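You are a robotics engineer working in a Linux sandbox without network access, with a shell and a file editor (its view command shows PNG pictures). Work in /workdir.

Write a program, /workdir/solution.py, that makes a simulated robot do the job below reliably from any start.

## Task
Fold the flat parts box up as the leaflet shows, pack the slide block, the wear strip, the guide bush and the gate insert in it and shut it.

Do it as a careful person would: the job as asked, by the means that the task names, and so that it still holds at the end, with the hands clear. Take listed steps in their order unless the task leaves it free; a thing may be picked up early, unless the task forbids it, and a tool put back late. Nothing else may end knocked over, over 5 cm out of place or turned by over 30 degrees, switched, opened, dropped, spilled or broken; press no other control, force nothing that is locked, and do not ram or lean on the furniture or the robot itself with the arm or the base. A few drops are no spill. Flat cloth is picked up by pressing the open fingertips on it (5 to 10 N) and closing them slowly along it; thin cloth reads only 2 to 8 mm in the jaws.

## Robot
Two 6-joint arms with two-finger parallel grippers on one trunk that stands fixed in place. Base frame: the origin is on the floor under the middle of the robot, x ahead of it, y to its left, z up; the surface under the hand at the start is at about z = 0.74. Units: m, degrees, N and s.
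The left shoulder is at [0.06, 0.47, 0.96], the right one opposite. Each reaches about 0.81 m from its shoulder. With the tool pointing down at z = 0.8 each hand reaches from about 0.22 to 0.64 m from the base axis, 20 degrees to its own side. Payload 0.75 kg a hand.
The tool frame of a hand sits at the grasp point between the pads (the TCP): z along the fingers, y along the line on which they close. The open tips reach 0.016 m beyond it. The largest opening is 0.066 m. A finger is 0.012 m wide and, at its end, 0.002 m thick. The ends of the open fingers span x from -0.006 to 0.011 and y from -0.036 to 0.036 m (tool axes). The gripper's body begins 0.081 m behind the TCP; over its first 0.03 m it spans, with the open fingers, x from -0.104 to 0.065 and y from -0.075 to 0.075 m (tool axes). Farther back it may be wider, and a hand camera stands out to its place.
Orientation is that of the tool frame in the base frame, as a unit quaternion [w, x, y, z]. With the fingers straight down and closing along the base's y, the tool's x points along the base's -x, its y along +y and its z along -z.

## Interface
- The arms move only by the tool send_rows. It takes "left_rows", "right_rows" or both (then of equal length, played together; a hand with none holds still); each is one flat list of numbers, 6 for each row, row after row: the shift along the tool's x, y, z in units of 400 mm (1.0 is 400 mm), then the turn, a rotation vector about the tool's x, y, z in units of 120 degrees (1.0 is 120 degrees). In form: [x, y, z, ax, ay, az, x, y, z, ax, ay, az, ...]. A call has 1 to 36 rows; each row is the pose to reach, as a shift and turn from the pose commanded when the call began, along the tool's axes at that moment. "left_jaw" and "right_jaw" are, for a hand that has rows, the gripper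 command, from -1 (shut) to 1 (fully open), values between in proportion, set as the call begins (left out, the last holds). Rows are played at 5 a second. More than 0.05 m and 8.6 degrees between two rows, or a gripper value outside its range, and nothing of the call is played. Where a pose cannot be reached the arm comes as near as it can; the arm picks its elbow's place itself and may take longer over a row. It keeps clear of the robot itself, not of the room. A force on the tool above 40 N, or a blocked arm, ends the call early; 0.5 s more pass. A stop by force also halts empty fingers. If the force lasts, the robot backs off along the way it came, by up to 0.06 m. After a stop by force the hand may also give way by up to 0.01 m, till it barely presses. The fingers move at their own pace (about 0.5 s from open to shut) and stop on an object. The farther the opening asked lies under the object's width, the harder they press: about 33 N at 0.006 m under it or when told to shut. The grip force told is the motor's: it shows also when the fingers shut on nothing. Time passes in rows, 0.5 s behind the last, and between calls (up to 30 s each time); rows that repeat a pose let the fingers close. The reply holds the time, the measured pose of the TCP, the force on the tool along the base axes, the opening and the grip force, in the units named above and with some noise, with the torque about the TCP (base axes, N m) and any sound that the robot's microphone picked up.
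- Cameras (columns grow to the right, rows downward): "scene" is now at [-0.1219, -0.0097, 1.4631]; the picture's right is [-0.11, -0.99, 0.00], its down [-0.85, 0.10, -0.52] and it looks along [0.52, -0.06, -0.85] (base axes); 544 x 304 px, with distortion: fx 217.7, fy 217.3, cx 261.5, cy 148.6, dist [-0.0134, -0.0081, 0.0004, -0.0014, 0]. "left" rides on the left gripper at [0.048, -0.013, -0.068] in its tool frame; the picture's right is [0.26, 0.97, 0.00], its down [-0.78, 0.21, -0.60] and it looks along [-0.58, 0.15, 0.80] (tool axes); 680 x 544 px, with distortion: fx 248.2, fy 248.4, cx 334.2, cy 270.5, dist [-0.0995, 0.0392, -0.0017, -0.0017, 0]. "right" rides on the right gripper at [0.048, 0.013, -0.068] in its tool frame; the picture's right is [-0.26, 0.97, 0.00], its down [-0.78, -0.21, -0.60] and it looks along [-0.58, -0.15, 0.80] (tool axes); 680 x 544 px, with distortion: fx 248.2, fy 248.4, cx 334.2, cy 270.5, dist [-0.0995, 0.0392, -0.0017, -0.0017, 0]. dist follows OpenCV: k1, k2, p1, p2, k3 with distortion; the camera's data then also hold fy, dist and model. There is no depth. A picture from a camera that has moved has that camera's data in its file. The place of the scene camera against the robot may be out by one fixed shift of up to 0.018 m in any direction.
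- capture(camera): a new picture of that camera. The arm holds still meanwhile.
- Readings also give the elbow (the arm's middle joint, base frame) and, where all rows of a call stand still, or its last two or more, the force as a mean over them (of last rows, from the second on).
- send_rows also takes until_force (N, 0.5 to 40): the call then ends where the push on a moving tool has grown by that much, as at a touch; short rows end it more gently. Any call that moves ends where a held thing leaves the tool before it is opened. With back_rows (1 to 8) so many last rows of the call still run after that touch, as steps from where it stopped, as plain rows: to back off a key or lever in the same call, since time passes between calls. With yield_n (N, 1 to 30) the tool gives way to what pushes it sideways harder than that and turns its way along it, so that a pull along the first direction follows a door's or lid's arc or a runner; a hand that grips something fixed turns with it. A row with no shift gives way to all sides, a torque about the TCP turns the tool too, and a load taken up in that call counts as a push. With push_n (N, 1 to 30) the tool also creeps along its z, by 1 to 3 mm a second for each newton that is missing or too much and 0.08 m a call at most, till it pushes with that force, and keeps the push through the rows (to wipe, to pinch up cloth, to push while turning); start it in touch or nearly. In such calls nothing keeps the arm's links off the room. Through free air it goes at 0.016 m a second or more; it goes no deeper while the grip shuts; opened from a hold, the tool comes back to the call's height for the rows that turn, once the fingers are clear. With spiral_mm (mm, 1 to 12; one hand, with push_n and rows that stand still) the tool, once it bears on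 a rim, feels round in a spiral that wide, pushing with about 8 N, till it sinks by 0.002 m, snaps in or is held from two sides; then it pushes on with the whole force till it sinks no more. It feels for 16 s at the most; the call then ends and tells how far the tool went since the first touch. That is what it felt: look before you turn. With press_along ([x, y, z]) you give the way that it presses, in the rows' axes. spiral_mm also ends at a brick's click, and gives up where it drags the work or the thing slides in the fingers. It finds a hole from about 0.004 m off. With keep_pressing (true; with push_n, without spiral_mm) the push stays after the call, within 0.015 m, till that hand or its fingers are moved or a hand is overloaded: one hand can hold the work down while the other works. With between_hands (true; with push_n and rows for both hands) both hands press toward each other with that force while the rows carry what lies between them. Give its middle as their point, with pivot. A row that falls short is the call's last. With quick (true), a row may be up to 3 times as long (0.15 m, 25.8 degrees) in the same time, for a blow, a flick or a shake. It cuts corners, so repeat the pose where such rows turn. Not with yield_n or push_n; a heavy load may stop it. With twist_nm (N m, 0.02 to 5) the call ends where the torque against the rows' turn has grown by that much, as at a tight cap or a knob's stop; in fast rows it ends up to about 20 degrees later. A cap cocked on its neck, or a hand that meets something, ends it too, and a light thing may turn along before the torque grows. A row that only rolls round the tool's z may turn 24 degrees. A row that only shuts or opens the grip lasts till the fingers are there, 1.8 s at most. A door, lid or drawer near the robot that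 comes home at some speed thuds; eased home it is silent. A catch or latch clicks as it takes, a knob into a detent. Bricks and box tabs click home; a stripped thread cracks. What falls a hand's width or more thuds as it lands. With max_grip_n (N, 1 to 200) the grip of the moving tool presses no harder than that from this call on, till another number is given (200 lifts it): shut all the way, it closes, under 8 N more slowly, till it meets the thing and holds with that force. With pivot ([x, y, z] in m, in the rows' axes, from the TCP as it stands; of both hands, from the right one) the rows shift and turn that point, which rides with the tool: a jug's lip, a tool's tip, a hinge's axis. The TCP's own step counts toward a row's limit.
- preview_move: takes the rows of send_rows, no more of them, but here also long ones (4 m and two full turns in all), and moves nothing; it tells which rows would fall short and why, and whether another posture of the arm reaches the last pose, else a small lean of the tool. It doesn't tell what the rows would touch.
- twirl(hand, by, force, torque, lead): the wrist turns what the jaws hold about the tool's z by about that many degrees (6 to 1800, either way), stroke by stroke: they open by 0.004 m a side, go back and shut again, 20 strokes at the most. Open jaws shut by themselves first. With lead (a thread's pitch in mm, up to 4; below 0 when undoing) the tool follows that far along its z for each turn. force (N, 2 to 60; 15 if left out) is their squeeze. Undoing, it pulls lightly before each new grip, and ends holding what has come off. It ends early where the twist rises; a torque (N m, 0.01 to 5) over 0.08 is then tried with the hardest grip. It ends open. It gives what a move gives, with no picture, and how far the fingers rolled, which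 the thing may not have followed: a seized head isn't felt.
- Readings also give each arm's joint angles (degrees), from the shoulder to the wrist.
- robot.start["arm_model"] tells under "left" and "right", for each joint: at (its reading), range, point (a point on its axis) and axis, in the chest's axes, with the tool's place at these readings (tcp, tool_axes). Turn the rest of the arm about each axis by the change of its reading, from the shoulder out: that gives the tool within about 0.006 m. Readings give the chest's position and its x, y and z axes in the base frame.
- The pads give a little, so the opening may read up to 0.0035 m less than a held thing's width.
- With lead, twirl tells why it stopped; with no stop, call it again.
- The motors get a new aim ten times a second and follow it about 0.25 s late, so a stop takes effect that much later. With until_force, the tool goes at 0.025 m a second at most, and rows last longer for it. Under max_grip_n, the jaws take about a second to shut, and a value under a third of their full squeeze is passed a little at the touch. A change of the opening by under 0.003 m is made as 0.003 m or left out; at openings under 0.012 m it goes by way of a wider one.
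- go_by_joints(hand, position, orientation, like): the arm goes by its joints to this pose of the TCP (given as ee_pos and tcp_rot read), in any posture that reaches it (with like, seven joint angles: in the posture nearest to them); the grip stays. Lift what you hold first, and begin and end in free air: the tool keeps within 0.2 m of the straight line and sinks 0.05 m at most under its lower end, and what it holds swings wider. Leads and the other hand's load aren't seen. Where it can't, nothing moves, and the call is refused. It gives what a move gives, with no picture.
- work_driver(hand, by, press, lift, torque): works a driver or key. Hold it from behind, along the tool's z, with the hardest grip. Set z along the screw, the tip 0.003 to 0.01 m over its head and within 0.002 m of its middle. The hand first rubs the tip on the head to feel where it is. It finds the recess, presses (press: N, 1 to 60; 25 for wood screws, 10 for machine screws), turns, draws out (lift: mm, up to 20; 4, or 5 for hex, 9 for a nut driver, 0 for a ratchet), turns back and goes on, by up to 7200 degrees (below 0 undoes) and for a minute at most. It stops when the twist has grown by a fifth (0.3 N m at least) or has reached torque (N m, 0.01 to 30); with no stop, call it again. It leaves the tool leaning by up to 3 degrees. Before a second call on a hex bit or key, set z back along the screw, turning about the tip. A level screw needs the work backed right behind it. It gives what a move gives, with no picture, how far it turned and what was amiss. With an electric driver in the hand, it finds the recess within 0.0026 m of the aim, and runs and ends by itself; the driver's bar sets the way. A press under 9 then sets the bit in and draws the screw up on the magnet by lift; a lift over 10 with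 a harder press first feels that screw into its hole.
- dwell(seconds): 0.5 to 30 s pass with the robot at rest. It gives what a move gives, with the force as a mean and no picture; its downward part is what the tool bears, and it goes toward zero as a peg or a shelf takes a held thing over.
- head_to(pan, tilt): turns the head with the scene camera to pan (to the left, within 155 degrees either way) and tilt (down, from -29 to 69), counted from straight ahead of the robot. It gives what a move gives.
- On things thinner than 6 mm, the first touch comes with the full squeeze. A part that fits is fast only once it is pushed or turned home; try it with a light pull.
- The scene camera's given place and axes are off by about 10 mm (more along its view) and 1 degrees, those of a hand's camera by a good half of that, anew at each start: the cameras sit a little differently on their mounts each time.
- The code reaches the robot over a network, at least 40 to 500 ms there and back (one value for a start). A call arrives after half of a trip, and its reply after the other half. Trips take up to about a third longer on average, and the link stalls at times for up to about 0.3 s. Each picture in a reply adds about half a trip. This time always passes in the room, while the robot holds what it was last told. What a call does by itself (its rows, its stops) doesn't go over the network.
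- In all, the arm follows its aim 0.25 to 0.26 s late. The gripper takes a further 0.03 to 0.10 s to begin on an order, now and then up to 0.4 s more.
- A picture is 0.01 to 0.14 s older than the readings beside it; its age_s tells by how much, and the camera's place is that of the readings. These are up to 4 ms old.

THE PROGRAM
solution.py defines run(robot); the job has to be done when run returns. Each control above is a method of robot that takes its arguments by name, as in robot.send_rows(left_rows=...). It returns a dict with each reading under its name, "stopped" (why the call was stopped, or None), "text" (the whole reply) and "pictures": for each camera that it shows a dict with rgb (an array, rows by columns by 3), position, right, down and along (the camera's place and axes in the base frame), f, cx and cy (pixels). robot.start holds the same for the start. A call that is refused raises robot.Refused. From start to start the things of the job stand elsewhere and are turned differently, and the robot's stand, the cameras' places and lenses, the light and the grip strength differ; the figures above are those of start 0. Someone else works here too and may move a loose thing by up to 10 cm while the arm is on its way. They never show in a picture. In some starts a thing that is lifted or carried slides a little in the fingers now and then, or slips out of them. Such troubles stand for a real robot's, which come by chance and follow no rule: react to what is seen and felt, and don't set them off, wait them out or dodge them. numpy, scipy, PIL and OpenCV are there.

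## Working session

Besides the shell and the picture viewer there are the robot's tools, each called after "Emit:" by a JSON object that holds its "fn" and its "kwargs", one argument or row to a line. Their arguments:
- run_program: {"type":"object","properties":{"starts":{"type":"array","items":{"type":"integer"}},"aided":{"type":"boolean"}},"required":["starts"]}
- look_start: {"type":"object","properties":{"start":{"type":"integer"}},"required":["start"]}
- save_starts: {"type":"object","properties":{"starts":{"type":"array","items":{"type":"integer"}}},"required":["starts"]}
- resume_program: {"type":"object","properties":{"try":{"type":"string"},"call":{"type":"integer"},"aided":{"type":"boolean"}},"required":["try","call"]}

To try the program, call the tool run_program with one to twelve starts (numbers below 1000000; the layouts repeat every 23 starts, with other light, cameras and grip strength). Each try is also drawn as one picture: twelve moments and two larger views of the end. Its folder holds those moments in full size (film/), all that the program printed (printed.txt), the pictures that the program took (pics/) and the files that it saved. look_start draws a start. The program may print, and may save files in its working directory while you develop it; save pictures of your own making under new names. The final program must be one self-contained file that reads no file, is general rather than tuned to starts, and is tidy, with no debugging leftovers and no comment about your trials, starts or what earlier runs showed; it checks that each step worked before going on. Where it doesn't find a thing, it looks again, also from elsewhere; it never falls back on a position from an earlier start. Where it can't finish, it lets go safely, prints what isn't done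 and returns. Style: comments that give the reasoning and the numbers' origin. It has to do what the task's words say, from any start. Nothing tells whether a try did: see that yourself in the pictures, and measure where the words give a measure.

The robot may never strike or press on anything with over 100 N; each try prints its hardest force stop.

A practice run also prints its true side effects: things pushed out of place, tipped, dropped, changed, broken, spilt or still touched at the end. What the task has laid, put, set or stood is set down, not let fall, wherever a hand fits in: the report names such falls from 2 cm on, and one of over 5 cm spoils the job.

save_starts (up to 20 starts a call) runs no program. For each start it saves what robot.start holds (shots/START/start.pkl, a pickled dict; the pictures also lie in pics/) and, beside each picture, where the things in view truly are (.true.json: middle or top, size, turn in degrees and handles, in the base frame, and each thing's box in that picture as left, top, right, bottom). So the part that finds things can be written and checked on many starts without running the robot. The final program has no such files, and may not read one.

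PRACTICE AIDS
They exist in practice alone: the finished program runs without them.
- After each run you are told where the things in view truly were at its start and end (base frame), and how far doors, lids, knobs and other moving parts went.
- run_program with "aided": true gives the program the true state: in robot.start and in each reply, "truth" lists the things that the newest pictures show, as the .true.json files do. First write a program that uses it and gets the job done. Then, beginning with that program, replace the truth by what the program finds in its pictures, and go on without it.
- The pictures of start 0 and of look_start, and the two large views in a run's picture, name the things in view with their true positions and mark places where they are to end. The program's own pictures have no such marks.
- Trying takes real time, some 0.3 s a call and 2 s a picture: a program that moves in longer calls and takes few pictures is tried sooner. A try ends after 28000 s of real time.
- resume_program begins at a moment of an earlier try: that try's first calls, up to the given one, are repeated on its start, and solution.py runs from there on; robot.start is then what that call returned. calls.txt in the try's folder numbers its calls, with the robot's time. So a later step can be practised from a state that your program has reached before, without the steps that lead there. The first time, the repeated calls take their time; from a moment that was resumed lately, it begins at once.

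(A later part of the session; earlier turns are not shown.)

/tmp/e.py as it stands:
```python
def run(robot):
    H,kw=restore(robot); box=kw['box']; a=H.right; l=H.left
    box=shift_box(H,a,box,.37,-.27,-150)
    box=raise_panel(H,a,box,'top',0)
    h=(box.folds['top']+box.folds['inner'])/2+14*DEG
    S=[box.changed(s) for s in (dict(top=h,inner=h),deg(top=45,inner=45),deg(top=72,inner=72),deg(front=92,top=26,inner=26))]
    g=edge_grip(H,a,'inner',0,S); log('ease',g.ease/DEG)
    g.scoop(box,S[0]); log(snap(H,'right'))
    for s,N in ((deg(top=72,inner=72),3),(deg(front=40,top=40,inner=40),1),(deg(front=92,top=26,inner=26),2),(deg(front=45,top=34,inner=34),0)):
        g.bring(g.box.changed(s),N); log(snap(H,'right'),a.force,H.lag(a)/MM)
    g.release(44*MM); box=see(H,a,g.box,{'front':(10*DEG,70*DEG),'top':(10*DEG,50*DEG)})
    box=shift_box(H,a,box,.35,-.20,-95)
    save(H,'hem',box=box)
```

```bash
cd /workdir; cat dev/e.py dev/dbg.py dev/show.py dev/vload.py dev/x.sh dev/mont.py
```

```text
def pack(self,name):
    H=self.hands; l=H.left; box=self.box
    self.park(H.right)
    def part(): t=H.robot.all[name]; return pose(turn(Z*t['yaw']*DEG),np.array(t['centre'])+self.off)
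    t=best_transfer(l,name,part(),box); H.go(l,raised(t.path[0],.04)); H.look(l)
    t=best_transfer(l,name,part(),box)
    log(name,'ease %.0f room %.0f w %.0f lean %.0f'%(t.ease/DEG,t.room/MM,t.width/MM,np.degrees(np.arccos(-t.pick[2,2]))))
    H.go(l,raised(t.path[0],.02)); H.move(l,raised(t.pick,.025),jaw=min(t.width+24*MM,OPEN),max_grip_n=200); H.settle(l); H.move(l,t.pick); H.settle(l)
    H.set_jaws(l,0); log('  width %.1f'%(l.width/MM),l.lag()/MM)
    try:
        H.move(l,t.path[0]); H.play(l,t.path); H.settle(l); log('  carried %.1f'%(l.width/MM),l.lag()/MM)
        H.move(l,raised(t.place,.008),step=8*MM); H.settle(l); H.move(l,raised(t.place,-.002),step=3*MM); log('  down',l.lag()/MM,l.force)
        H.set_jaws(l,t.width+8*MM); H.move(l,raised(t.place,.09),step=15*MM)
    except Mishap as why: log('  MISHAP',why); self.let_go()
    H.look(l)
    log('  ',[(x['name'],inbox(box,np.array(x['centre'])+self.off),x['tilt']) for x in H.robot.all.values() if x['name']==name])
    if name=='gate insert': self.park(l); self.views=[]; self.look_over({},count=2)
Job.pack=pack

_survey=Job.survey
def survey(self):
    _survey(self); H=self.hands; l=H.left; vs=[]; self.park(H.right)
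    c=np.mean([H.robot.all[n]['centre'] for n in PARTS if n in H.robot.all],0)
    for k in range(3): H.go(l,overview(l,c,Y,.25,vs)); vs.append(H.look(l))
    self.park(l); self.views=[]; self.look_over({},count=1)
Job.survey=survey
import pickle, time, json, base64, zlib, traceback
np.set_printoptions(precision=1,suppress=True,linewidth=200)
LOG=open('log.txt','w')
def log(*a,**k): print(*a,file=LOG,**k); LOG.flush()
SHORT={'right side':'RS','left side':'LS','back wall':'BW','front wall':'FW','wall top':'WT','inner wall':'IW','right back ear':'RBE','left back ear':'LBE','right front ear':'RFE','left front ear':'LFE','lid':'LID','lid flap':'FLAP','right lid wing':'RW','left lid wing':'LW'}
TRUE={'right side':'right side','left side':'left side','back wall':'back','front wall':'front','wall top':'top','inner wall':'inner','right back ear':'right back ear','left back ear':'left back ear','right front ear':'right front ear','left front ear':'left front ear','lid':'lid','lid flap':'flap','right lid wing':'right wing','left lid wing':'left wing'}
ABB={TRUE[k]:v for k,v in SHORT.items()}
def tstr(r):
    o=[]
    T={t['name'].replace('flat parts box','').strip():t for t in r.get('truth') or []}
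    if '' in T: t=T['']; o.append('[%.0f %.0f %.0f y%d t%s]'%(*(np.array(t['centre'])*1000),t['yaw'],t['tilt']))
    o+=['%s=%d'%(SHORT[n],round(T[n]['now'])) for n in SHORT if n in T and abs(T[n]['now'])>1.5]
    return ' '.join(o)
def true_box(r,old=None):
    T={t['name'].replace('flat parts box','').strip():t for t in r.get('truth') or []}
    if '' not in T: return old
    t=T['']; yaw=t['yaw']*DEG
    f=dict(old.folds) if old else {}
    f.update({TRUE[n]:t['now']*DEG for n,t in T.items() if n in TRUE})
    return Box(T['']['centre'][0],T['']['centre'][1],yaw,f)
class Count:
    def __init__(s,r,n=0): s.r=r; s.n=n; s.start=r.start; s.Refused=r.Refused; s.truth=r.start; s.all={}; s.aided=bool(r.start.get('truth'))
    def __getattr__(s,k):
        f=getattr(s.r,k)
        def g(**kw):
            try: r=f(**kw)
            except s.Refused as e: log('   REFUSED',k,str(e)[:200]); raise
            s.n+=1
            if r.get('truth') and k=='capture': s.truth=r; s.all.update({t['name']:t for t in r['truth']})
            for x in r.get('text','').split('\n'):
                if any(k in x.lower() for k in ('click','sound','heard','thud','crack')): log('   SOUND',s.n,x[:200])
            return r
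        return g
def inbox(box,p): return carry(inverse(box.frame),p)/MM
def fing(a,box,side=-1): return 'B%s A%s w%.1f'%(inbox(box,carry(a.tool,finger(-side,a.width)))[1:],inbox(box,carry(a.tool,finger(side,a.width)))[1:],a.width/MM)
def bstr(b): return '[%.1f %.1f y%.1f] '%(b.x/MM,b.y/MM,b.yaw/DEG)+' '.join('%s=%d'%(SHORT[k],round(b.folds[n]/DEG)) for k,n in TRUE.items() if abs(b.folds[n])>1.5*DEG)
def bdict(b): return b and dict(x=b.x,y=b.y,yaw=b.yaw,folds=dict(b.folds))
META=[]; FITS=[]; JOB=[None]
def keep(H,v,cam):
    v.n=H.robot.n; cv2.imwrite('v%04d.jpg'%v.n,v.rgb[...,::-1],[cv2.IMWRITE_JPEG_QUALITY,94,cv2.IMWRITE_JPEG_SAMPLING_FACTOR,cv2.IMWRITE_JPEG_SAMPLING_FACTOR_444])
    META.append(dict(n=v.n,cam=cam,focal=v.focal,centre=v.centre,dist=v.dist,camera=v.camera,truth=H.robot.truth.get('truth'),box=JOB[0] and bdict(JOB[0].box)))
def dump(job): pickle.dump(dict(views=META,fits=FITS,off=getattr(job,'off',None)),open('meta.pkl','wb'))
VERBOSE=[False]; PEEK=[True]; LAST=None; CHEAT=[True]; CK={}
def peek(H,arm):
    if not (H.robot.aided and PEEK[0]): return ''
    H.robot.capture(camera=arm.name); return tstr(H.robot.truth)
def tips(f,what):
    a=f.arm; o=[]
    for sd in (-f.side,f.side):
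        p=carry(a.tool,finger(sd,a.width))-f.pin; o.append('(%.1f %.1f)'%((p@f.out-f.inset)/MM,(p[2]+CARD)/MM))
    log('    .',what,'A',o[0],'B',o[1],'w %.1f g %.1f'%(a.width/MM,f.hands.reply[a.name+'_grasp_force']),a.force,peek(f.hands,a) if VERBOSE[0] else '')
def calibrated(job):
    t=true_box(job.hands.robot.truth)
    job.off=np.array([job.box.x-t.x,job.box.y-t.y,0]) if t else np.zeros(3); log('OFF',job.off/MM,'scene err',job.scene_error[:3,3]/MM,rotvec_of(job.scene_error[:3,:3])/DEG)
def judged(job,box,unsure):
    R=job.hands.robot; t=true_box(dict(truth=list(R.all.values())),box) if R.aided else None
    FITS.append(dict(views=[v.n for v in job.views[-3:] if hasattr(v,'n')],prior=bdict(job.box),unsure=unsure,got=bdict(box),fit=box.fit,true=bdict(t)))
    doubt=' doubt %.1f'%max(box.doubt[n]/DEG for n in unsure) if unsure else ''
    if t is None or t is box: log('  seen',R.n,bstr(box),'fit %.2f'%box.fit+doubt); return box
    t=t.changed(shift=job.off); e=np.array([box.x-t.x,box.y-t.y])/MM; de={n:(box.folds[n]-t.folds[n])/DEG for n in CREASES}
    bad=np.hypot(*e)>12 or abs(wrap(box.yaw-t.yaw))>4*DEG or max(map(abs,de.values()))>10
    log('  seen',R.n,'fit %.2f'%box.fit+doubt,'err %.0f %.0f %.0f'%(*e,wrap(box.yaw-t.yaw)/DEG),' '.join('%s%+d'%(ABB[n],d) for n,d in de.items() if abs(d)>3.5),'WRONG' if bad else '','|',bstr(t) if unsure or bad else bstr(t).split(']')[0]+']')
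    if bad and CHEAT[0] and box.fit>GOOD_FIT:
        box=refine(job.views[-3:],t,[n for n in CREASES if abs(t.folds[n])>2*DEG or n in unsure],reaches=(12,8,5,3,2)); log('  CHEAT fit %.2f'%box.fit); box.fit=1; box.doubt=dict.fromkeys(CREASES,0)
    return box
def news(r): return ' / '.join(x for x in r['text'].split('\n') if x and not x.startswith(('left_','right_','time:','chest ','head pan','left joints allow','right joints allow')))[:230]
def checkpoint(job,what):
    H=job.hands; k=[w for w,_ in job.steps()].index(what); log('STEP',k,what,'call',H.robot.n,'t=%.0f'%H.reply['time'],'real %.0f'%(time.time()-T0))
    if job.bench is None: return
    d=dict(step=k,n=H.robot.n,key=np.r_[H.left.joints,H.right.joints],arms=[{**vars(a),'goal':vars(a.goal)} for a in H.arms],box=bdict(job.box),bare=np.packbits(job.bench.distance>0),
           more={k:v for k,v in vars(job).items() if k not in ('hands','box','bench','views')},all=H.robot.all)
    open('step%02d.ck'%k,'wb').write(zlib.compress(pickle.dumps(d))); dump(job)
T0=time.time()
def begin(job,robot):
    JOB[0]=job; H=job.hands; H.robot=Count(robot)
    if robot.start['time']<1: return job,0
    key=np.r_[H.left.joints,H.right.joints]
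    d=min((pickle.loads(zlib.decompress(base64.b64decode(c))) for c in CK.values()),key=lambda d:np.abs(d['key']-key).max()); log('resumed, key off %.2f deg'%(np.abs(d['key']-key).max()/DEG))
    H.robot.n=d['n']; H.robot.all=d['all']
    for a,v in zip(H.arms,d['arms']): vars(a).update(v); a.goal=Push(**v['goal'])
    vars(job).update(d['more']); job.box=Box(**d['box']); job.bench=Bench.__new__(Bench)
    bare=np.unpackbits(d['bare'])[:len(MAP_X)*len(MAP_Y)].reshape(len(MAP_X),-1)
    job.bench.distance=(cv2.distanceTransform(bare,cv2.DIST_L2,5)-cv2.distanceTransform(1-bare,cv2.DIST_L2,5))*GRID
    job.views=[H.look(H.right)]
    return job,d['step']
def finish(job,left):
    H=job.hands; H.robot.capture(camera='scene'); log('END','DONE' if not left else 'FAILED','t=%.0f'%H.reply['time'],'real %.0f'%(time.time()-T0),tstr(H.robot.truth)); dump(job)
#!/usr/bin/env python3
# show.py run[:start,start] [from step] [to step] [-v]
import sys,re,glob
a=[x for x in sys.argv[1:] if x!='-v']; verbose='-v' in sys.argv
run,_,st=a[0].partition(':'); lo=int(a[1]) if len(a)>1 else 0; hi=int(a[2]) if len(a)>2 else 99
for d in sorted(glob.glob(f'/workdir/runs/{int(run):03d}_*')):
    if st and re.sub(r'.*start','',d) not in st.split(','): continue
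    print('==',d[14:]); last={}; step=0; out=''
    for l in open(d+'/log.txt'):
        l=l.rstrip()
        m=re.match(r'STEP (\d+)',l)
        if m: step=int(m[1])
        def f(m):
            same=m[1] in last and abs(last[m[1]]-int(m[2]))<=1
            if not same: last[m[1]]=int(m[2])
            return '' if same else m[0]
        if not l.startswith('END'): l=re.sub(r' ([A-Z]{2,4})=(-?\d+)',f,l)
        if not lo<=step<=hi: continue
        if not verbose:
            if l.startswith('    .'): continue
            m=re.match(r'   route room (-?\d+)',l)
            if m and int(m[1])>3: continue
            if re.match(r'  seen \d+ fit (0\.[789]|1)\d* err -?[0-3] -?[0-3] -?[01] *\|[^=]*$',l) and not out.startswith(' slide'): continue
        out=l if not l.startswith(('  seen','   route')) or not out.startswith(' slide') else (' slide' if out!=' slide' or l.startswith('   route') else '')
        l=re.sub(r'(\d)\.\d(?=[ \]])',r'\1',l) if not verbose and 'zero' not in l and 'grip' not in l else l
        l=re.sub(r' +',' ',l).replace('[ ','[').replace('stops so far: ','').replace('the commanded pose is now the measured one','').replace('(the readings are from after the stop)','')
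        print(l[:190])
exec(open('/workdir/dev/load.py').read())
import os
def log(*a): pass
_d=open('/workdir/dev/dbg.py').read().replace("LOG=open('log.txt','w')","LOG=open('/dev/null','w')"); exec(_d)
def vload(f):
    d=pickle.load(open(f,'rb')); c=d['camera']
    rgb=d['rgb'] if 'rgb' in d else cv2.imdecode(d['png'],1)
    v=View(dict(rgb=rgb,f=d['focal'][0],fy=d['focal'][1],cx=d['centre'][0],cy=d['centre'][1],dist=d['dist'],right=c[:3,0],down=c[:3,1],along=c[:3,2],position=c[:3,3]))
    b=d['box'] and Box(**d['box']); return v,b,true_box(d,b),d
def rview(run,m):
    c=m['camera']; rgb=cv2.imread(f"{run}/v{m['n']:04d}.jpg")[...,::-1].copy()
    v=View(dict(rgb=rgb,f=m['focal'][0],fy=m['focal'][1],cx=m['centre'][0],cy=m['centre'][1],dist=m['dist'],right=c[:3,0],down=c[:3,1],along=c[:3,2],position=c[:3,3])); v.n=m['n']; return v
def meta(run): return pickle.load(open(run+'/meta.pkl','rb'))
def overlay(v,box,k=1):
    im=cv2.resize(v.rgb,None,fx=k,fy=k,interpolation=cv2.INTER_CUBIC); o=Outline(v,box); o.snap(2)
    for p,f,d in zip(o.pixels,o.found,o.offset): cv2.circle(im,tuple(int(a) for a in (p+.5)*k),1,(0,255,0) if f and abs(d)<1.2 else (255,0,0),-1)
    return im
def save(f,im): cv2.imwrite(f,im[...,::-1])
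def fitcases(pattern):
    import glob
    for run in sorted(glob.glob('/workdir/runs/'+pattern)):
        M=meta(run); V={m['n']:m for m in M['views']}
        for f in M['fits']:
            if f['true'] and f['views']: yield run,f,(lambda run=run,f=f,V=V:[rview(run,V[n]) for n in f['views']]),Box(**f['prior']),Box(**f['got']),Box(**f['true']).changed(shift=M['off'])
#!/bin/bash
# x.sh [checkpoints...] : sources + debug helpers + dev/e.py
cd /workdir; for f in src/[a-y]_*.py dev/dbg.py dev/e.py; do cat $f; echo; echo; done > solution.py
for c in "$@"; do echo "CK['$c']='$(base64 -w0 $c)'" >> solution.py; python3 -c "import pickle,zlib;print('$c','resume call',pickle.loads(zlib.decompress(open('$c','rb').read()))['n'])"; done
python3 -m py_compile solution.py && rm -rf __pycache__; python3 -m pyflakes solution.py 2>/dev/null | grep -i undefined
import sys
from PIL import Image, ImageDraw
# mont.py out cols scale rot files...
out,cols,sc,rot=sys.argv[1],int(sys.argv[2]),float(sys.argv[3]),int(sys.argv[4])
ims=[]
for f in sys.argv[5:]:
    im=Image.open(f).convert('RGB')
    if rot and 'scene' not in f and 'film' not in f: im=im.rotate(rot)
    im=im.resize((int(im.width*sc),int(im.height*sc)),Image.LANCZOS)
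    ImageDraw.Draw(im).text((3,3),f.split('/')[-1],fill=(255,0,0))
    ims.append(im)
w=max(i.width for i in ims);h=max(i.height for i in ims)
W=Image.new('RGB',(w*cols,h*((len(ims)+cols-1)//cols)))
for k,i in enumerate(ims): W.paste(i,((k%cols)*w,(k//cols)*h))
W.save(out)
```

```bash
cd /workdir; python3 dev/show.py 72:3,12,17 8 8
```

```text
== 072_start12
STEP 8 roll the front wall and lock its tabs call 582 t=874 real 1200
 slide to [325 -165 y-150] R
 seen 585 fit 0.92 err 0 0 -0 | [366 -172 y-151]
 grip 1.9 [-0.6 -0. -0.8] seen 601 fit 0.95 err 1 -0 0 | [325.4 -165.7 y-150.0]
 pump front
 seen 621 fit 0.91 doubt 0 err 0 0 -0 WT-6 | [361 -202 y-146] FW=22 WT=6
 slide to [360 -170 y-83] RS
 route room -4 of -4
 seen 624 fit 0.89 err 1 0 -0 WT-6 | [361 -202 y-146]
 route room -4 of -4
 grip 1.9 [0.4 -0.4 1.6] seen 637 fit 0.92 err -0 0 -1 WT-6 | [360.4 -170.7 y-83.0]
 roll
 seen 640 fit 0.92 err -0 0 -1 WT-6 | [360 -170 y-83]
 grip 1.9 [-0.3 1.1 -1.7] seen 652 fit 0.95 err 0 -0 0 WT-6 | [360.4 -169.7 y-83.0]
 [368 -171 742 y-82 t0] LS=81 FW=40 LBE=87 B[-111 33] A[-45 36] w65 [1 -0 -2]
 [373 -171 741 y-79 t0] RS=80 LS=92 FW=82 LBE=89 RFE=88 LFE=89 B[-69 51] A[-14 87. ] w65 [0 -3 -1. ]
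 [375 -171 741 y-78 t0] B[-66 52] A[-20 82] w55 [0 -3 -1]
 [375 -172 741 y-78 t0] B[-67 52] A[-30. 76] w44 [0 -3 -1]
 [376 -172 741 y-78 t0] B[-66 52] A[-37 70] w34 [0 -4. -1]
 [376 -172 741 y-78 t0] RS=86 FW=79 WT=10 IW=107 B[-71 49] A[-36 49] w34 [0 -4. -1]
 [376 -172 741 y-78 t0] RS=90 FW=89 WT=13 IW=134 RFE=90 B[-63 35] A[-41 35] w22 [0 -4. -1]
 [375 -171 741 y-78 t0] FW=91 WT=27 B[-61 28] A[-45 29] w15 [0 -4. -1. ]
 [375 -171 741 y-78 t0] WT=40 IW=129 B[-61 26] A[-49 26] w12 [0 -4. -1]
 STOP 2, the hardest at 40 N / stopped in row 7 (left hand): the force on the tool passed its limit at 40 N ; 
 MISHAP stopped in row 7 (left hand): the force on the tool passed its limit at 40 N ; 
 seen 690 fit 0.91 doubt 0 err 1 0 -0 WT-3 | [350 -191 y-81] RS=83 LS=83 FW=52 WT=32 IW=76 LBE=84 RFE=82 LFE=83
 slide to [360 -170 y-83] RS
 seen 693 fit 0.90 err 0 1 -0 WT-4 | [350 -191 y-81]
 grip 1.9 [-1. -0.3 0. ] seen 709 fit 0.89 err 0 1 0 WT-4 | [359.4 -170.7 y-84.0]
 roll
 seen 712 fit 0.88 err -0 1 0 WT-3 | [359 -170 y-84]
 grip 1.9 [0.9 -0.9 -0.3] seen 722 fit 0.91 err 0 1 -0 WT-3 | [359.4 -169.7 y-83.0]
 [366 -171 741 y-83 t0] LS=80 LBE=87 B[-102 39] A[-37 50] w65 [2 -2 -0]
 [366 -169 741 y-82 t0] LS=92 FW=90 IW=72 RFE=93 LFE=90 B[-67 52] A[-12 88] w65 [2 -4 0]
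 [368 -170 741 y-81 t0] FW=88 RFE=90 B[-66 52] A[-20 82] w54 [2 -5 0]
 [369 -170 741 y-81 t0] B[-65 53] A[-28 77] w43 [2 -5 0]
 [369 -170 741 y-81 t0] B[-66 52] A[-38 71] w33 [2 -5 0]
 [369 -170 741 y-81 t0] FW=84 WT=34 IW=76 LBE=89 B[-70 50] A[-36 51] w34 [2 -6. 0]
 STOP 3, the hardest at 55 N / stopped in row 4 (right hand): the force on the tool passed its limit at 55 N ; 
 MISHAP stopped in row 4 (right hand): the force on the tool passed its limit at 55 N ; 
 seen 752 fit 0.87 doubt 0 err 0 0 -1 WT-4 IW+3 | [373 -165 y-80] LS=83 FW=52 LBE=84 RFE=82 LFE=83
 slide to [360 -170 y-83] RS
 seen 755 fit 0.87 err 0 -0 -0 WT-4 IW+3 | [373 -165 y-80]
 grip 1.9 [1.5 -0.2 1.5] seen 767 fit 0.91 err 1 -0 -0 WT-4 IW+4 | [362.4 -168.7 y-83.0]
 roll
 seen 770 fit 0.90 err 0 -0 -0 WT-4 IW+4 | [362 -168 y-83]
 grip 1.9 [-1.3 0.5 -3.6] seen 782 fit 0.89 err 0 -0 -0 WT-4 IW+3 | [362.4 -167.7 y-83.0]
 [369 -169 741 y-83 t0] LBE=86 B[-102. 38] A[-37 49] w65 [0 0 -3]
 [369 -167 741 y-82 t0] LS=92 FW=90 WT=32 IW=73 RFE=93 LFE=90 B[-66 52] A[-11 88] w65 [1. -2 -2]
 [372 -167 741 y-81 t0] LBE=88 B[-64 52] A[-18 82] w54 [0 -3 -2]
 [373 -168 741 y-81 t0] FW=87 WT=34 RFE=89 B[-66 52] A[-29 76] w43 [0 -3 -2]
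 [373 -168 741 y-81 t0] B[-65 52] A[-37 70] w33 [0 -3 -2]
 [373 -168 741 y-80 t0] FW=85 IW=75 B[-68 51] A[-34 51] w34 [0 -3 -2]
 STOP 4, the hardest at 55 N / stopped in row 4 (right hand): the force on the tool passed its limit at 45 N ; 
 MISHAP stopped in row 4 (right hand): the force on the tool passed its limit at 45 N ; 
 seen 809 fit 0.85 doubt 0 err -0 1 -0 WT-4 IW+3 | [378 -163 y-80] LS=83 FW=52 LBE=84 RFE=82 LFE=83
 slide to [360 -170 y-83] RS
 seen 812 fit 0.88 err 0 1 -0 WT-4 IW+3 | [378 -163 y-80]
 grip 1.9 [0.5 0.3 0.2] seen 824 fit 0.90 err 0 -0 -1 WT-4 IW+4 | [362.4 -169.7 y-83.0]
 roll
 seen 827 fit 0.89 err 0 -0 -1 WT-4 IW+4 | [362 -169 y-83]
 grip 1.9 [1. 1.5 1.4] seen 837 fit 0.88 err -1 1 0 WT-4 IW+3 | [362.4 -168.7 y-83.0]
 [368 -170 741 y-83 t0] LBE=87 B[-102 38] A[-37 49] w65 [2 0 1]
 [369 -169 741 y-82 t0] LS=92 FW=89 WT=32 IW=72 RFE=92 LFE=90 B[-67 53] A[-12 88] w65 [2 -2 1]
 [370 -169 741 y-81 t0] B[-66 53. ] A[-20. 82] w54 [1 -3 1]
 [371 -169 741 y-81 t0] RFE=90 B[-65 53] A[-28 77] w44 [1 -3 1]
 [371 -169 741 y-81 t0] B[-64 53] A[-36 72] w33 [1 -3 1]
 [371 -169 741 y-81 t0] FW=85 WT=34 IW=75 B[-70 50] A[-36 51] w34 [1 -3 2. ]
 STOP 5, the hardest at 55 N / stopped in row 4 (right hand): the force on the tool passed its limit at 42 N ; 
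 MISHAP stopped in row 4 (right hand): the force on the tool passed its limit at 42 N ; 
 seen 864 fit 0.85 doubt 0 err 1 1 -1 WT-4 IW+4 | [375 -165 y-80] LS=83 FW=52 LBE=84 RFE=82 LFE=83
GAVE UP roll the front wall and lock its tabs the front wall's tabs are not in their slots
END FAILED t=1242 real 1749 [381 -167 742 y-80 t0] RS=83 FW=52 WT=33 IW=75 RBE=81 RFE=82 LFE=83
== 072_start17
STEP 8 roll the front wall and lock its tabs call 384 t=612 real 845
 slide to [355 -255 y-150] R
 seen 387 fit 0.88 err 0 -1 0 | [389 -258 y-143]
 grip 1.9 [-0.3 -0.8 -0.5] seen 402 fit 0.91 err 1 -1 0 | [356.8 -255.1 y-150.0]
 pump front
 seen 422 fit 0.91 doubt 0 err 0 -0 0 WT-6 | [387 -288 y-145] RS=82 FW=23 WT=6
 slide to [360 -170 y-83] RS
 seen 425 fit 0.89 err 1 -0 0 WT-6 | [387 -288 y-145]
 grip 1.9 [1.1 0.2 0.9] seen 439 fit 0.96 err 1 -1 1 WT-6 | [358.8 -171.1 y-84.0]
 roll
 seen 442 fit 0.94 err 0 -1 1 WT-6 | [358 -171 y-84]
 grip 1.8 [-1.1 -0.9 -0.1] seen 454 fit 0.94 err -1 -3 0 WT-6 IW+3 | [360.8 -169.1 y-83.0]
 [363 -174 742 y-82 t0] FW=40 LBE=84 B[-110 32] A[-44 36] w66 [0 -2 -0]
 [366 -174 741 y-80 t0] RS=80 LS=92 FW=86 RFE=89 LFE=89 B[-69 51] A[-13 87] w66 [-0 -5. 0]
 [367 -174 741 y-80 t0] B[-67 51] A[-20 80] w55 [-0 -5 0]
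 [368 -175 741 y-79 t0] FW=84 LBE=86 B[-67 50] A[-29 74] w44 [-0 -5 0]
 [369 -175 741 y-78 t0] B[-66 51] A[-37 70. ] w34 [-0 -5 0]
 [369 -175 741 y-78 t0] RS=87 FW=81 WT=10 IW=110 B[-71 48. ] A[-36 48] w34 [-0 -5 0]
 [369 -175 741 y-78 t0] RS=89 FW=90 WT=13 IW=137 B[-62 33] A[-42 34] w20 [0 -5 0]
 [369 -175 741 y-78 t0] WT=28 IW=133 B[-61 27] A[-45 28] w16 [0 -5 0]
 [369 -175 741 y-78 t0] WT=42 IW=129 B[-61 25. ] A[-49 25] w12 [0 -5 0]
 lock [364 -177 744 y-83 t2] WT=70 IW=110 LBE=81 9 [3 -11 23] [2 -4 0]
 lock [363 -177 743 y-83 t1] IW=108 12 [2 -7 25] [1 -5 1. ]
 lock [362 -177 742 y-84 t1] IW=110 8 [2 -7 25. ] [1 -5 1. ]
 lock [362 -177 742 y-84 t1] 9 [3 -7 25] [2. -6. 1]
 lock [362 -177 742 y-84 t0] IW=108 12 [2 -6 26] [2. -6 0]
 lock [362 -177 742 y-84 t0] IW=110 8 [2 -6 26] [1 -6 0]
 lock [362 -177 742 y-84 t0] 9 [2 -7 25] [1 -6 0]
 lock [362 -177 742 y-84 t0] IW=108 12 [2 -6. 27] [1 -6 0]
 lock [362 -176 742 y-84 t0] IW=110 8 [2 -6 26] [2. -7. 1]
 lock [362 -176 742 y-84 t0] 9 [2 -5 26] [2 -7. 1]
 lock [362 -176 742 y-84 t0] 12 [2 -5 27] [2 -7. 1]
 lock [361 -176 742 y-84 t0] WT=72 IW=108 8 [2 -5 27] [2 -7 1]
 SOUND 516 heard: thud
 seen 520 fit 0.83 doubt 0 err 0 -2 1 WT-6 IW+5 | [341 -174 y-83] RS=84 LS=84 FW=52 WT=38 IW=76 RFE=83 LFE=83
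 slide to [360 -170 y-83] RS
 seen 523 fit 0.88 err 0 -3 1 WT-6 IW+5 | [341 -174 y-83]
 grip 1.8 [0.9 -0.4 1.1] seen 535 fit 0.84 err -0 -2 0 WT-7 IW+5 | [359.8 -169.1 y-83.0]
 roll
 seen 538 fit 0.85 err -0 -2 0 WT-6 IW+6 | [359 -169 y-83]
 grip 1.8 [1. 0.5 0.7] seen 547 fit 0.87 err -1 -2 0 WT-7 IW+9 | [358.8 -169.1 y-82.0]
 [359 -172 741 y-82 t0] LS=81 IW=72 LBE=84 B[-102. 39] A[-37 50] w65 [3. -1. 0]
 [361 -172 741 y-81 t0] LS=92 FW=90 IW=69 RFE=93 LFE=90 B[-67 53] A[-12 88] w65 [2 -3 1. ]
 [363 -172 741 y-80 t0] FW=88 RFE=91 B[-65 53] A[-19 83. ] w54 [1 -4 1. ]
 [364 -172 741 y-80 t0] LBE=86 B[-65 53] A[-28 77. ] w43 [1 -4 1. ]
 [364 -173 741 y-80 t0] WT=40 B[-66 52] A[-37 71] w34 [1 -4 1. ]
 [364 -172 741 y-80 t0] FW=84 RFE=88 B[-70 51] A[-35 52] w34 [1 -4 1. ]
 STOP 1, the hardest at 58 N / stopped in row 4 (right hand): the force on the tool passed its limit at 58 N ; 
 MISHAP stopped in row 4 (right hand): the force on the tool passed its limit at 58 N ; 
 seen 574 fit 0.83 doubt 0 err -0 -2 1 WT-8 IW+9 | [372 -166 y-80] LS=83 FW=52 IW=71 LBE=80 RFE=82 LFE=83
 slide to [360 -170 y-83] RS
 seen 577 fit 0.88 err -0 -2 1 WT-8 IW+9 | [372 -166 y-80]
 grip 1.8 [0.5 -0.4 0.3] seen 589 fit 0.87 err -0 -2 1 WT-9 IW+9 | [360.8 -169.1 y-84.0]
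 roll
 seen 592 fit 0.86 err -1 -2 1 WT-9 IW+9 | [360 -169 y-84]
 grip 1.8 [1.5 0.4 1.1] seen 601 fit 0.88 err -1 -2 0 WT-9 IW+8 | [359.8 -169.1 y-82.0]
 [360 -173 741 y-82 t0] LS=81 LBE=84 B[-102 39] A[-37 50] w65 [3 -0 0]
 [362 -172 741 y-81 t0] LS=92 FW=88 WT=37 IW=69 RFE=90 LFE=90 B[-69 50] A[-14. 86.] w66 [3 -4 1]
 [364 -173 741 y-80 t0] LBE=86 RFE=92 B[-65 52] A[-19 82] w54 [3 -4 1]
 [365 -173 741 y-79 t0] RFE=89 B[-66 52] A[-29 76] w43 [3 -4 1]
 [365 -173 741 y-79 t0] B[-65 53] A[-37. 71] w33 [3 -4 1]
 [365 -173 741 y-79 t0] FW=84 WT=41 B[-69 51] A[-35 52] w34 [3 -4 1]
 STOP 2, the hardest at 58 N / stopped in row 4 (right hand): the force on the tool passed its limit at 51 N ; 
 MISHAP stopped in row 4 (right hand): the force on the tool passed its limit at 51 N ; 
 seen 628 fit 0.85 doubt 0 err -0 -2 0 WT-8 IW+9 | [373 -166 y-79] LS=83 FW=52 WT=39 IW=71 LBE=81 RFE=82 LFE=83
 slide to [360 -170 y-83] RS
 seen 631 fit 0.89 err -0 -2 0 WT-8 IW+9 | [373 -166 y-79]
 grip 1.9 [1.3 0.3 1. ] seen 643 fit 0.86 err 0 -2 1 WT-9 IW+9 | [360.8 -169.1 y-84.0]
 roll
 seen 646 fit 0.84 err -0 -2 1 WT-9 IW+9 | [360 -169 y-84]
 grip 1.8 [0.9 0.1 1.2] seen 656 fit 0.88 err -0 -3 1 WT-9 IW+8 | [359.8 -168.1 y-83.0]
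 [361 -172 741 y-82 t0] LS=81 LBE=84 B[-102 39] A[-37 50] w65 [3 -1 1]
 [362 -172 741 y-81 t0] LS=92 FW=90 IW=69 RFE=93 LFE=90 B[-67 53] A[-12 89. ] w65 [3. -4 1]
 [364 -172 741 y-80 t0] WT=42 LBE=86 B[-64 53] A[-18 83] w54 [2 -5 1]
 [365 -172 741 y-80 t0] FW=88 RFE=90 B[-65 53] A[-27 77. ] w44 [2 -5 1]
 [365 -172 741 y-80 t0] B[-65 53] A[-37 71] w34 [2 -5 1]
 [365 -172 741 y-80 t0] FW=84 WT=40 B[-69 51] A[-34 52] w34 [2 -5 1]
 STOP 3, the hardest at 58 N / stopped in row 4 (right hand): the force on the tool passed its limit at 45 N ; 
 MISHAP stopped in row 4 (right hand): the force on the tool passed its limit at 45 N ; 
 seen 683 fit 0.84 doubt 0 err -0 -1 0 WT-9 IW+9 | [373 -166 y-80] LS=83 FW=52 IW=71 LBE=80 RFE=82 LFE=83
GAVE UP roll the front wall and lock its tabs the front wall's tabs are not in their slots
END FAILED t=1005 real 1474 [374 -170 741 y-80 t0] RS=84 FW=52 WT=39 IW=71 RBE=81 RFE=82 LFE=83
== 072_start3
STEP 8 roll the front wall and lock its tabs call 469 t=718 real 969
 slide to [355 -255 y-150] R
 seen 472 fit 0.90 err 0 -1 0 | [388 -278 y-146]
 grip 1.9 [0.5 0. 0.8] seen 485 fit 0.93 err 1 -0 0 | [355.8 -257.1 y-150.0]
 pump front
 seen 506 fit 0.90 doubt 0 err -1 -1 -0 FW+3 WT-5 | [381 -290 y-146] FW=21 WT=6
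 slide to [360 -170 y-83] RS
 seen 509 fit 0.89 err -1 -1 -0 WT-5 | [381 -290 y-146]
 grip 2.1 [-0.3 0.1 0.8] seen 524 fit 0.94 err 0 1 0 WT-5 | [360.8 -173.1 y-84.0]
 roll
 seen 527 fit 0.95 err -0 -0 0 WT-5 | [360 -173 y-84]
 grip 1.9 [0.2 0. -0.5] seen 539 fit 0.97 err -1 -2 1 WT-5 | [360.8 -172.1 y-84.0]
 [359 -172 742 y-82 t0] FW=39 B[-111 31] A[-45 34] w65 [1. -1 -0]
 [364 -172 741 y-80 t0] RS=80 LS=92 FW=83 LBE=87 RFE=88 LFE=89 B[-69 51. ] A[-14 86] w65 [0 -4 -0]
 [365 -172 741 y-80 t0] FW=85 B[-67 50] A[-20 80] w55 [0 -4 -0]
 [365 -173 742 y-79 t0] B[-67 50] A[-30. 74] w44 [0 -4 -0]
 [366 -173 741 y-79 t0] B[-67. 50] A[-38 68] w33 [0 -5. 0. ]
 [366 -173 741 y-79 t0] RS=86 FW=82 WT=9 IW=110 B[-70 48. ] A[-37. 48] w33 [0 -5. 0. ]
 [366 -173 741 y-79 t0] RS=89 FW=90 WT=12 IW=136 RFE=90 B[-63 32] A[-41 33] w21 [0 -5 0. ]
 [366 -173 741 y-79 t0] WT=28 IW=133 B[-62. 27] A[-45 27] w16 [0 -5 0]
 [365 -173 741 y-79 t0] WT=41 IW=129 B[-61 24] A[-49 25] w12 [0 -5 0. ]
 lock [362 -173 744 y-82 t2] WT=62 IW=118 LBE=83 8 [3 -12. 26] [0 -2 -0]
 lock [360 -173 742 y-83 t1] WT=70 IW=108 12 [4 -10 25] [-0. -3 0. ]
 STOP 1, the hardest at 40 N / stopped in row 1 (left hand): the force on the tool passed its limit at 40 N ; 
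 MISHAP stopped in row 1 (left hand): the force on the tool passed its limit at 40 N ; 
 seen 582 fit 0.87 doubt 0 err -1 -1 -0 WT-7 IW+6 LFE-5 | [348 -190 y-82] RS=84 LS=84 FW=52 WT=38 IW=75 RFE=82 LFE=82
 slide to [360 -170 y-83] RS
 seen 585 fit 0.89 err -1 -1 -0 WT-7 IW+6 LFE-5 | [348 -190 y-82]
 grip 1.9 [0.4 0.2 1.6] seen 597 fit 0.88 err -0 -1 -0 WT-7 IW+7 LFE-4 | [359.8 -171.1 y-83.0]
 roll
 seen 600 fit 0.89 err -1 -1 -0 WT-7 IW+7 LFE-4 | [359 -171 y-83]
 grip 1.9 [0. 0. -0.1] seen 612 fit 0.89 err -1 -1 -0 WT-7 IW+9 LFE-4 | [360.8 -170.1 y-82.0]
 [357 -170 741 y-82 t0] LS=82 IW=72 LBE=85 B[-102 39] A[-37 50] w65 [1 -1 -0]
 [360 -170 741 y-81 t0] LS=92 FW=89 IW=69 RFE=92 LFE=90 B[-68 51] A[-12 87. ] w65 [1 -3 0. ]
 [362 -171 741 y-79 t0] LBE=88 B[-64 53] A[-18 83. ] w54 [1 -4 -0. ]
 [363 -172 741 y-79 t0] RFE=90 B[-64. 53] A[-27 77] w43 [1 -4 0]
 [363 -172 741 y-79 t0] B[-63 54] A[-35 72] w33 [1 -4 0]
 [363 -172 741 y-79 t0] FW=83 WT=40 IW=71 RFE=88 B[-69 51] A[-34 52] w34 [1 -4 0]
 STOP 2, the hardest at 60 N / stopped in row 4 (right hand): the force on the tool passed its limit at 60 N ; 
 MISHAP stopped in row 4 (right hand): the force on the tool passed its limit at 60 N ; 
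 seen 641 fit 0.91 doubt 0 err -0 -0 0 WT-9 IW+9 | [374 -170 y-79] LS=82 FW=52 LBE=83 RFE=82 LFE=81
 slide to [360 -170 y-83] RS
 seen 644 fit 0.92 err -0 -0 0 WT-9 IW+9 | [374 -170 y-79]
 grip 2.1 [0.1 -2. -0.3] seen 656 fit 0.89 err -1 -1 -0 WT-9 IW+9 | [361.8 -169.1 y-83.0]
 roll
 seen 659 fit 0.88 err -1 -1 -0 WT-9 IW+9 | [361 -169 y-83]
 grip 1.9 [0.3 -0.5 0.8] seen 670 fit 0.92 err -1 -1 0 WT-10 IW+8 WRONG | [361.8 -168.1 y-83.0] LBE=85
 CHEAT fit 0.91
 [358 -168 741 y-82 t0] B[-104 38] A[-38 48] w65 [1 -1 0]
 [360 -168 741 y-81 t0] LS=92 FW=90 WT=37 IW=69 RFE=93 LFE=90 B[-69 51] A[-13 86] w65 [1 -4 0]
 [364 -169 741 y-79 t0] LBE=88 B[-64 52] A[-18 82. ] w54 [1 -4 1]
 [365 -169 741 y-79 t0] FW=88 RFE=90 B[-65. 53] A[-28. 76] w43 [1 -5 1]
 [365 -169 741 y-79 t0] B[-65 53] A[-37 71] w33 [1 -5 1]
 [365 -169 741 y-79 t0] FW=83 WT=40 B[-69 52] A[-35 52] w34 [1. -5 1]
 STOP 3, the hardest at 60 N / stopped in row 4 (right hand): the force on the tool passed its limit at 48 N ; 
 MISHAP stopped in row 4 (right hand): the force on the tool passed its limit at 48 N ; 
 seen 700 fit 0.87 doubt 0 err -0 0 0 WT-8 IW+9 | [376 -168 y-79] LS=82 FW=52 IW=71 LBE=83 RFE=82 LFE=81
 slide to [360 -170 y-83] RS
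 seen 703 fit 0.89 err -0 -0 0 WT-8 IW+9 | [376 -168 y-79]
 grip 1.9 [-0.1 0.3 0.8] seen 718 fit 0.89 err 0 -1 1 WT-9 IW+9 | [361.8 -170.1 y-84.0]
 roll
 seen 721 fit 0.89 err -0 -1 1 WT-9 IW+9 | [361 -170 y-84]
 grip 1.9 [-0.4 -1.2 0.3] seen 733 fit 0.94 err -1 -1 0 WT-9 IW+8 | [362.8 -170.1 y-83.0]
 [359 -169 741 y-83 t0] LBE=85 B[-103. 38.] A[-38. 49] w65 [1 -1 0]
 [361 -169 741 y-81 t0] LS=92 FW=90 WT=37 IW=68 RFE=93 LFE=90 B[-68 51] A[-13 86] w65 [1 -4 0]
 [365 -170 741 y-80 t0] LBE=88 B[-65. 52] A[-18 82] w54 [1 -5 0]
 [366 -171 741 y-79 t0] FW=88 RFE=91 B[-64 53] A[-27 77] w43 [1 -5 0]
 [366 -171 741 y-79 t0] B[-64 53] A[-36 71] w33 [1 -5 0]
 [366 -171 741 y-79 t0] FW=82 WT=40 IW=72 RFE=88 B[-70. 51] A[-35 52] w34 [1 -5 0]
 STOP 4, the hardest at 60 N / stopped in row 4 (right hand): the force on the tool passed its limit at 54 N ; 
 MISHAP stopped in row 4 (right hand): the force on the tool passed its limit at 54 N ; 
 seen 760 fit 0.89 doubt 0 err -0 -0 0 WT-8 IW+9 | [378 -169 y-79] LS=82 FW=52 WT=38 LBE=82 RFE=82 LFE=81
GAVE UP roll the front wall and lock its tabs the front wall's tabs are not in their slots
END FAILED t=1092 real 1547 [375 -169 742 y-79 t0] RS=83 FW=52 WT=38 IW=71 RBE=81 RFE=82 LFE=81
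```

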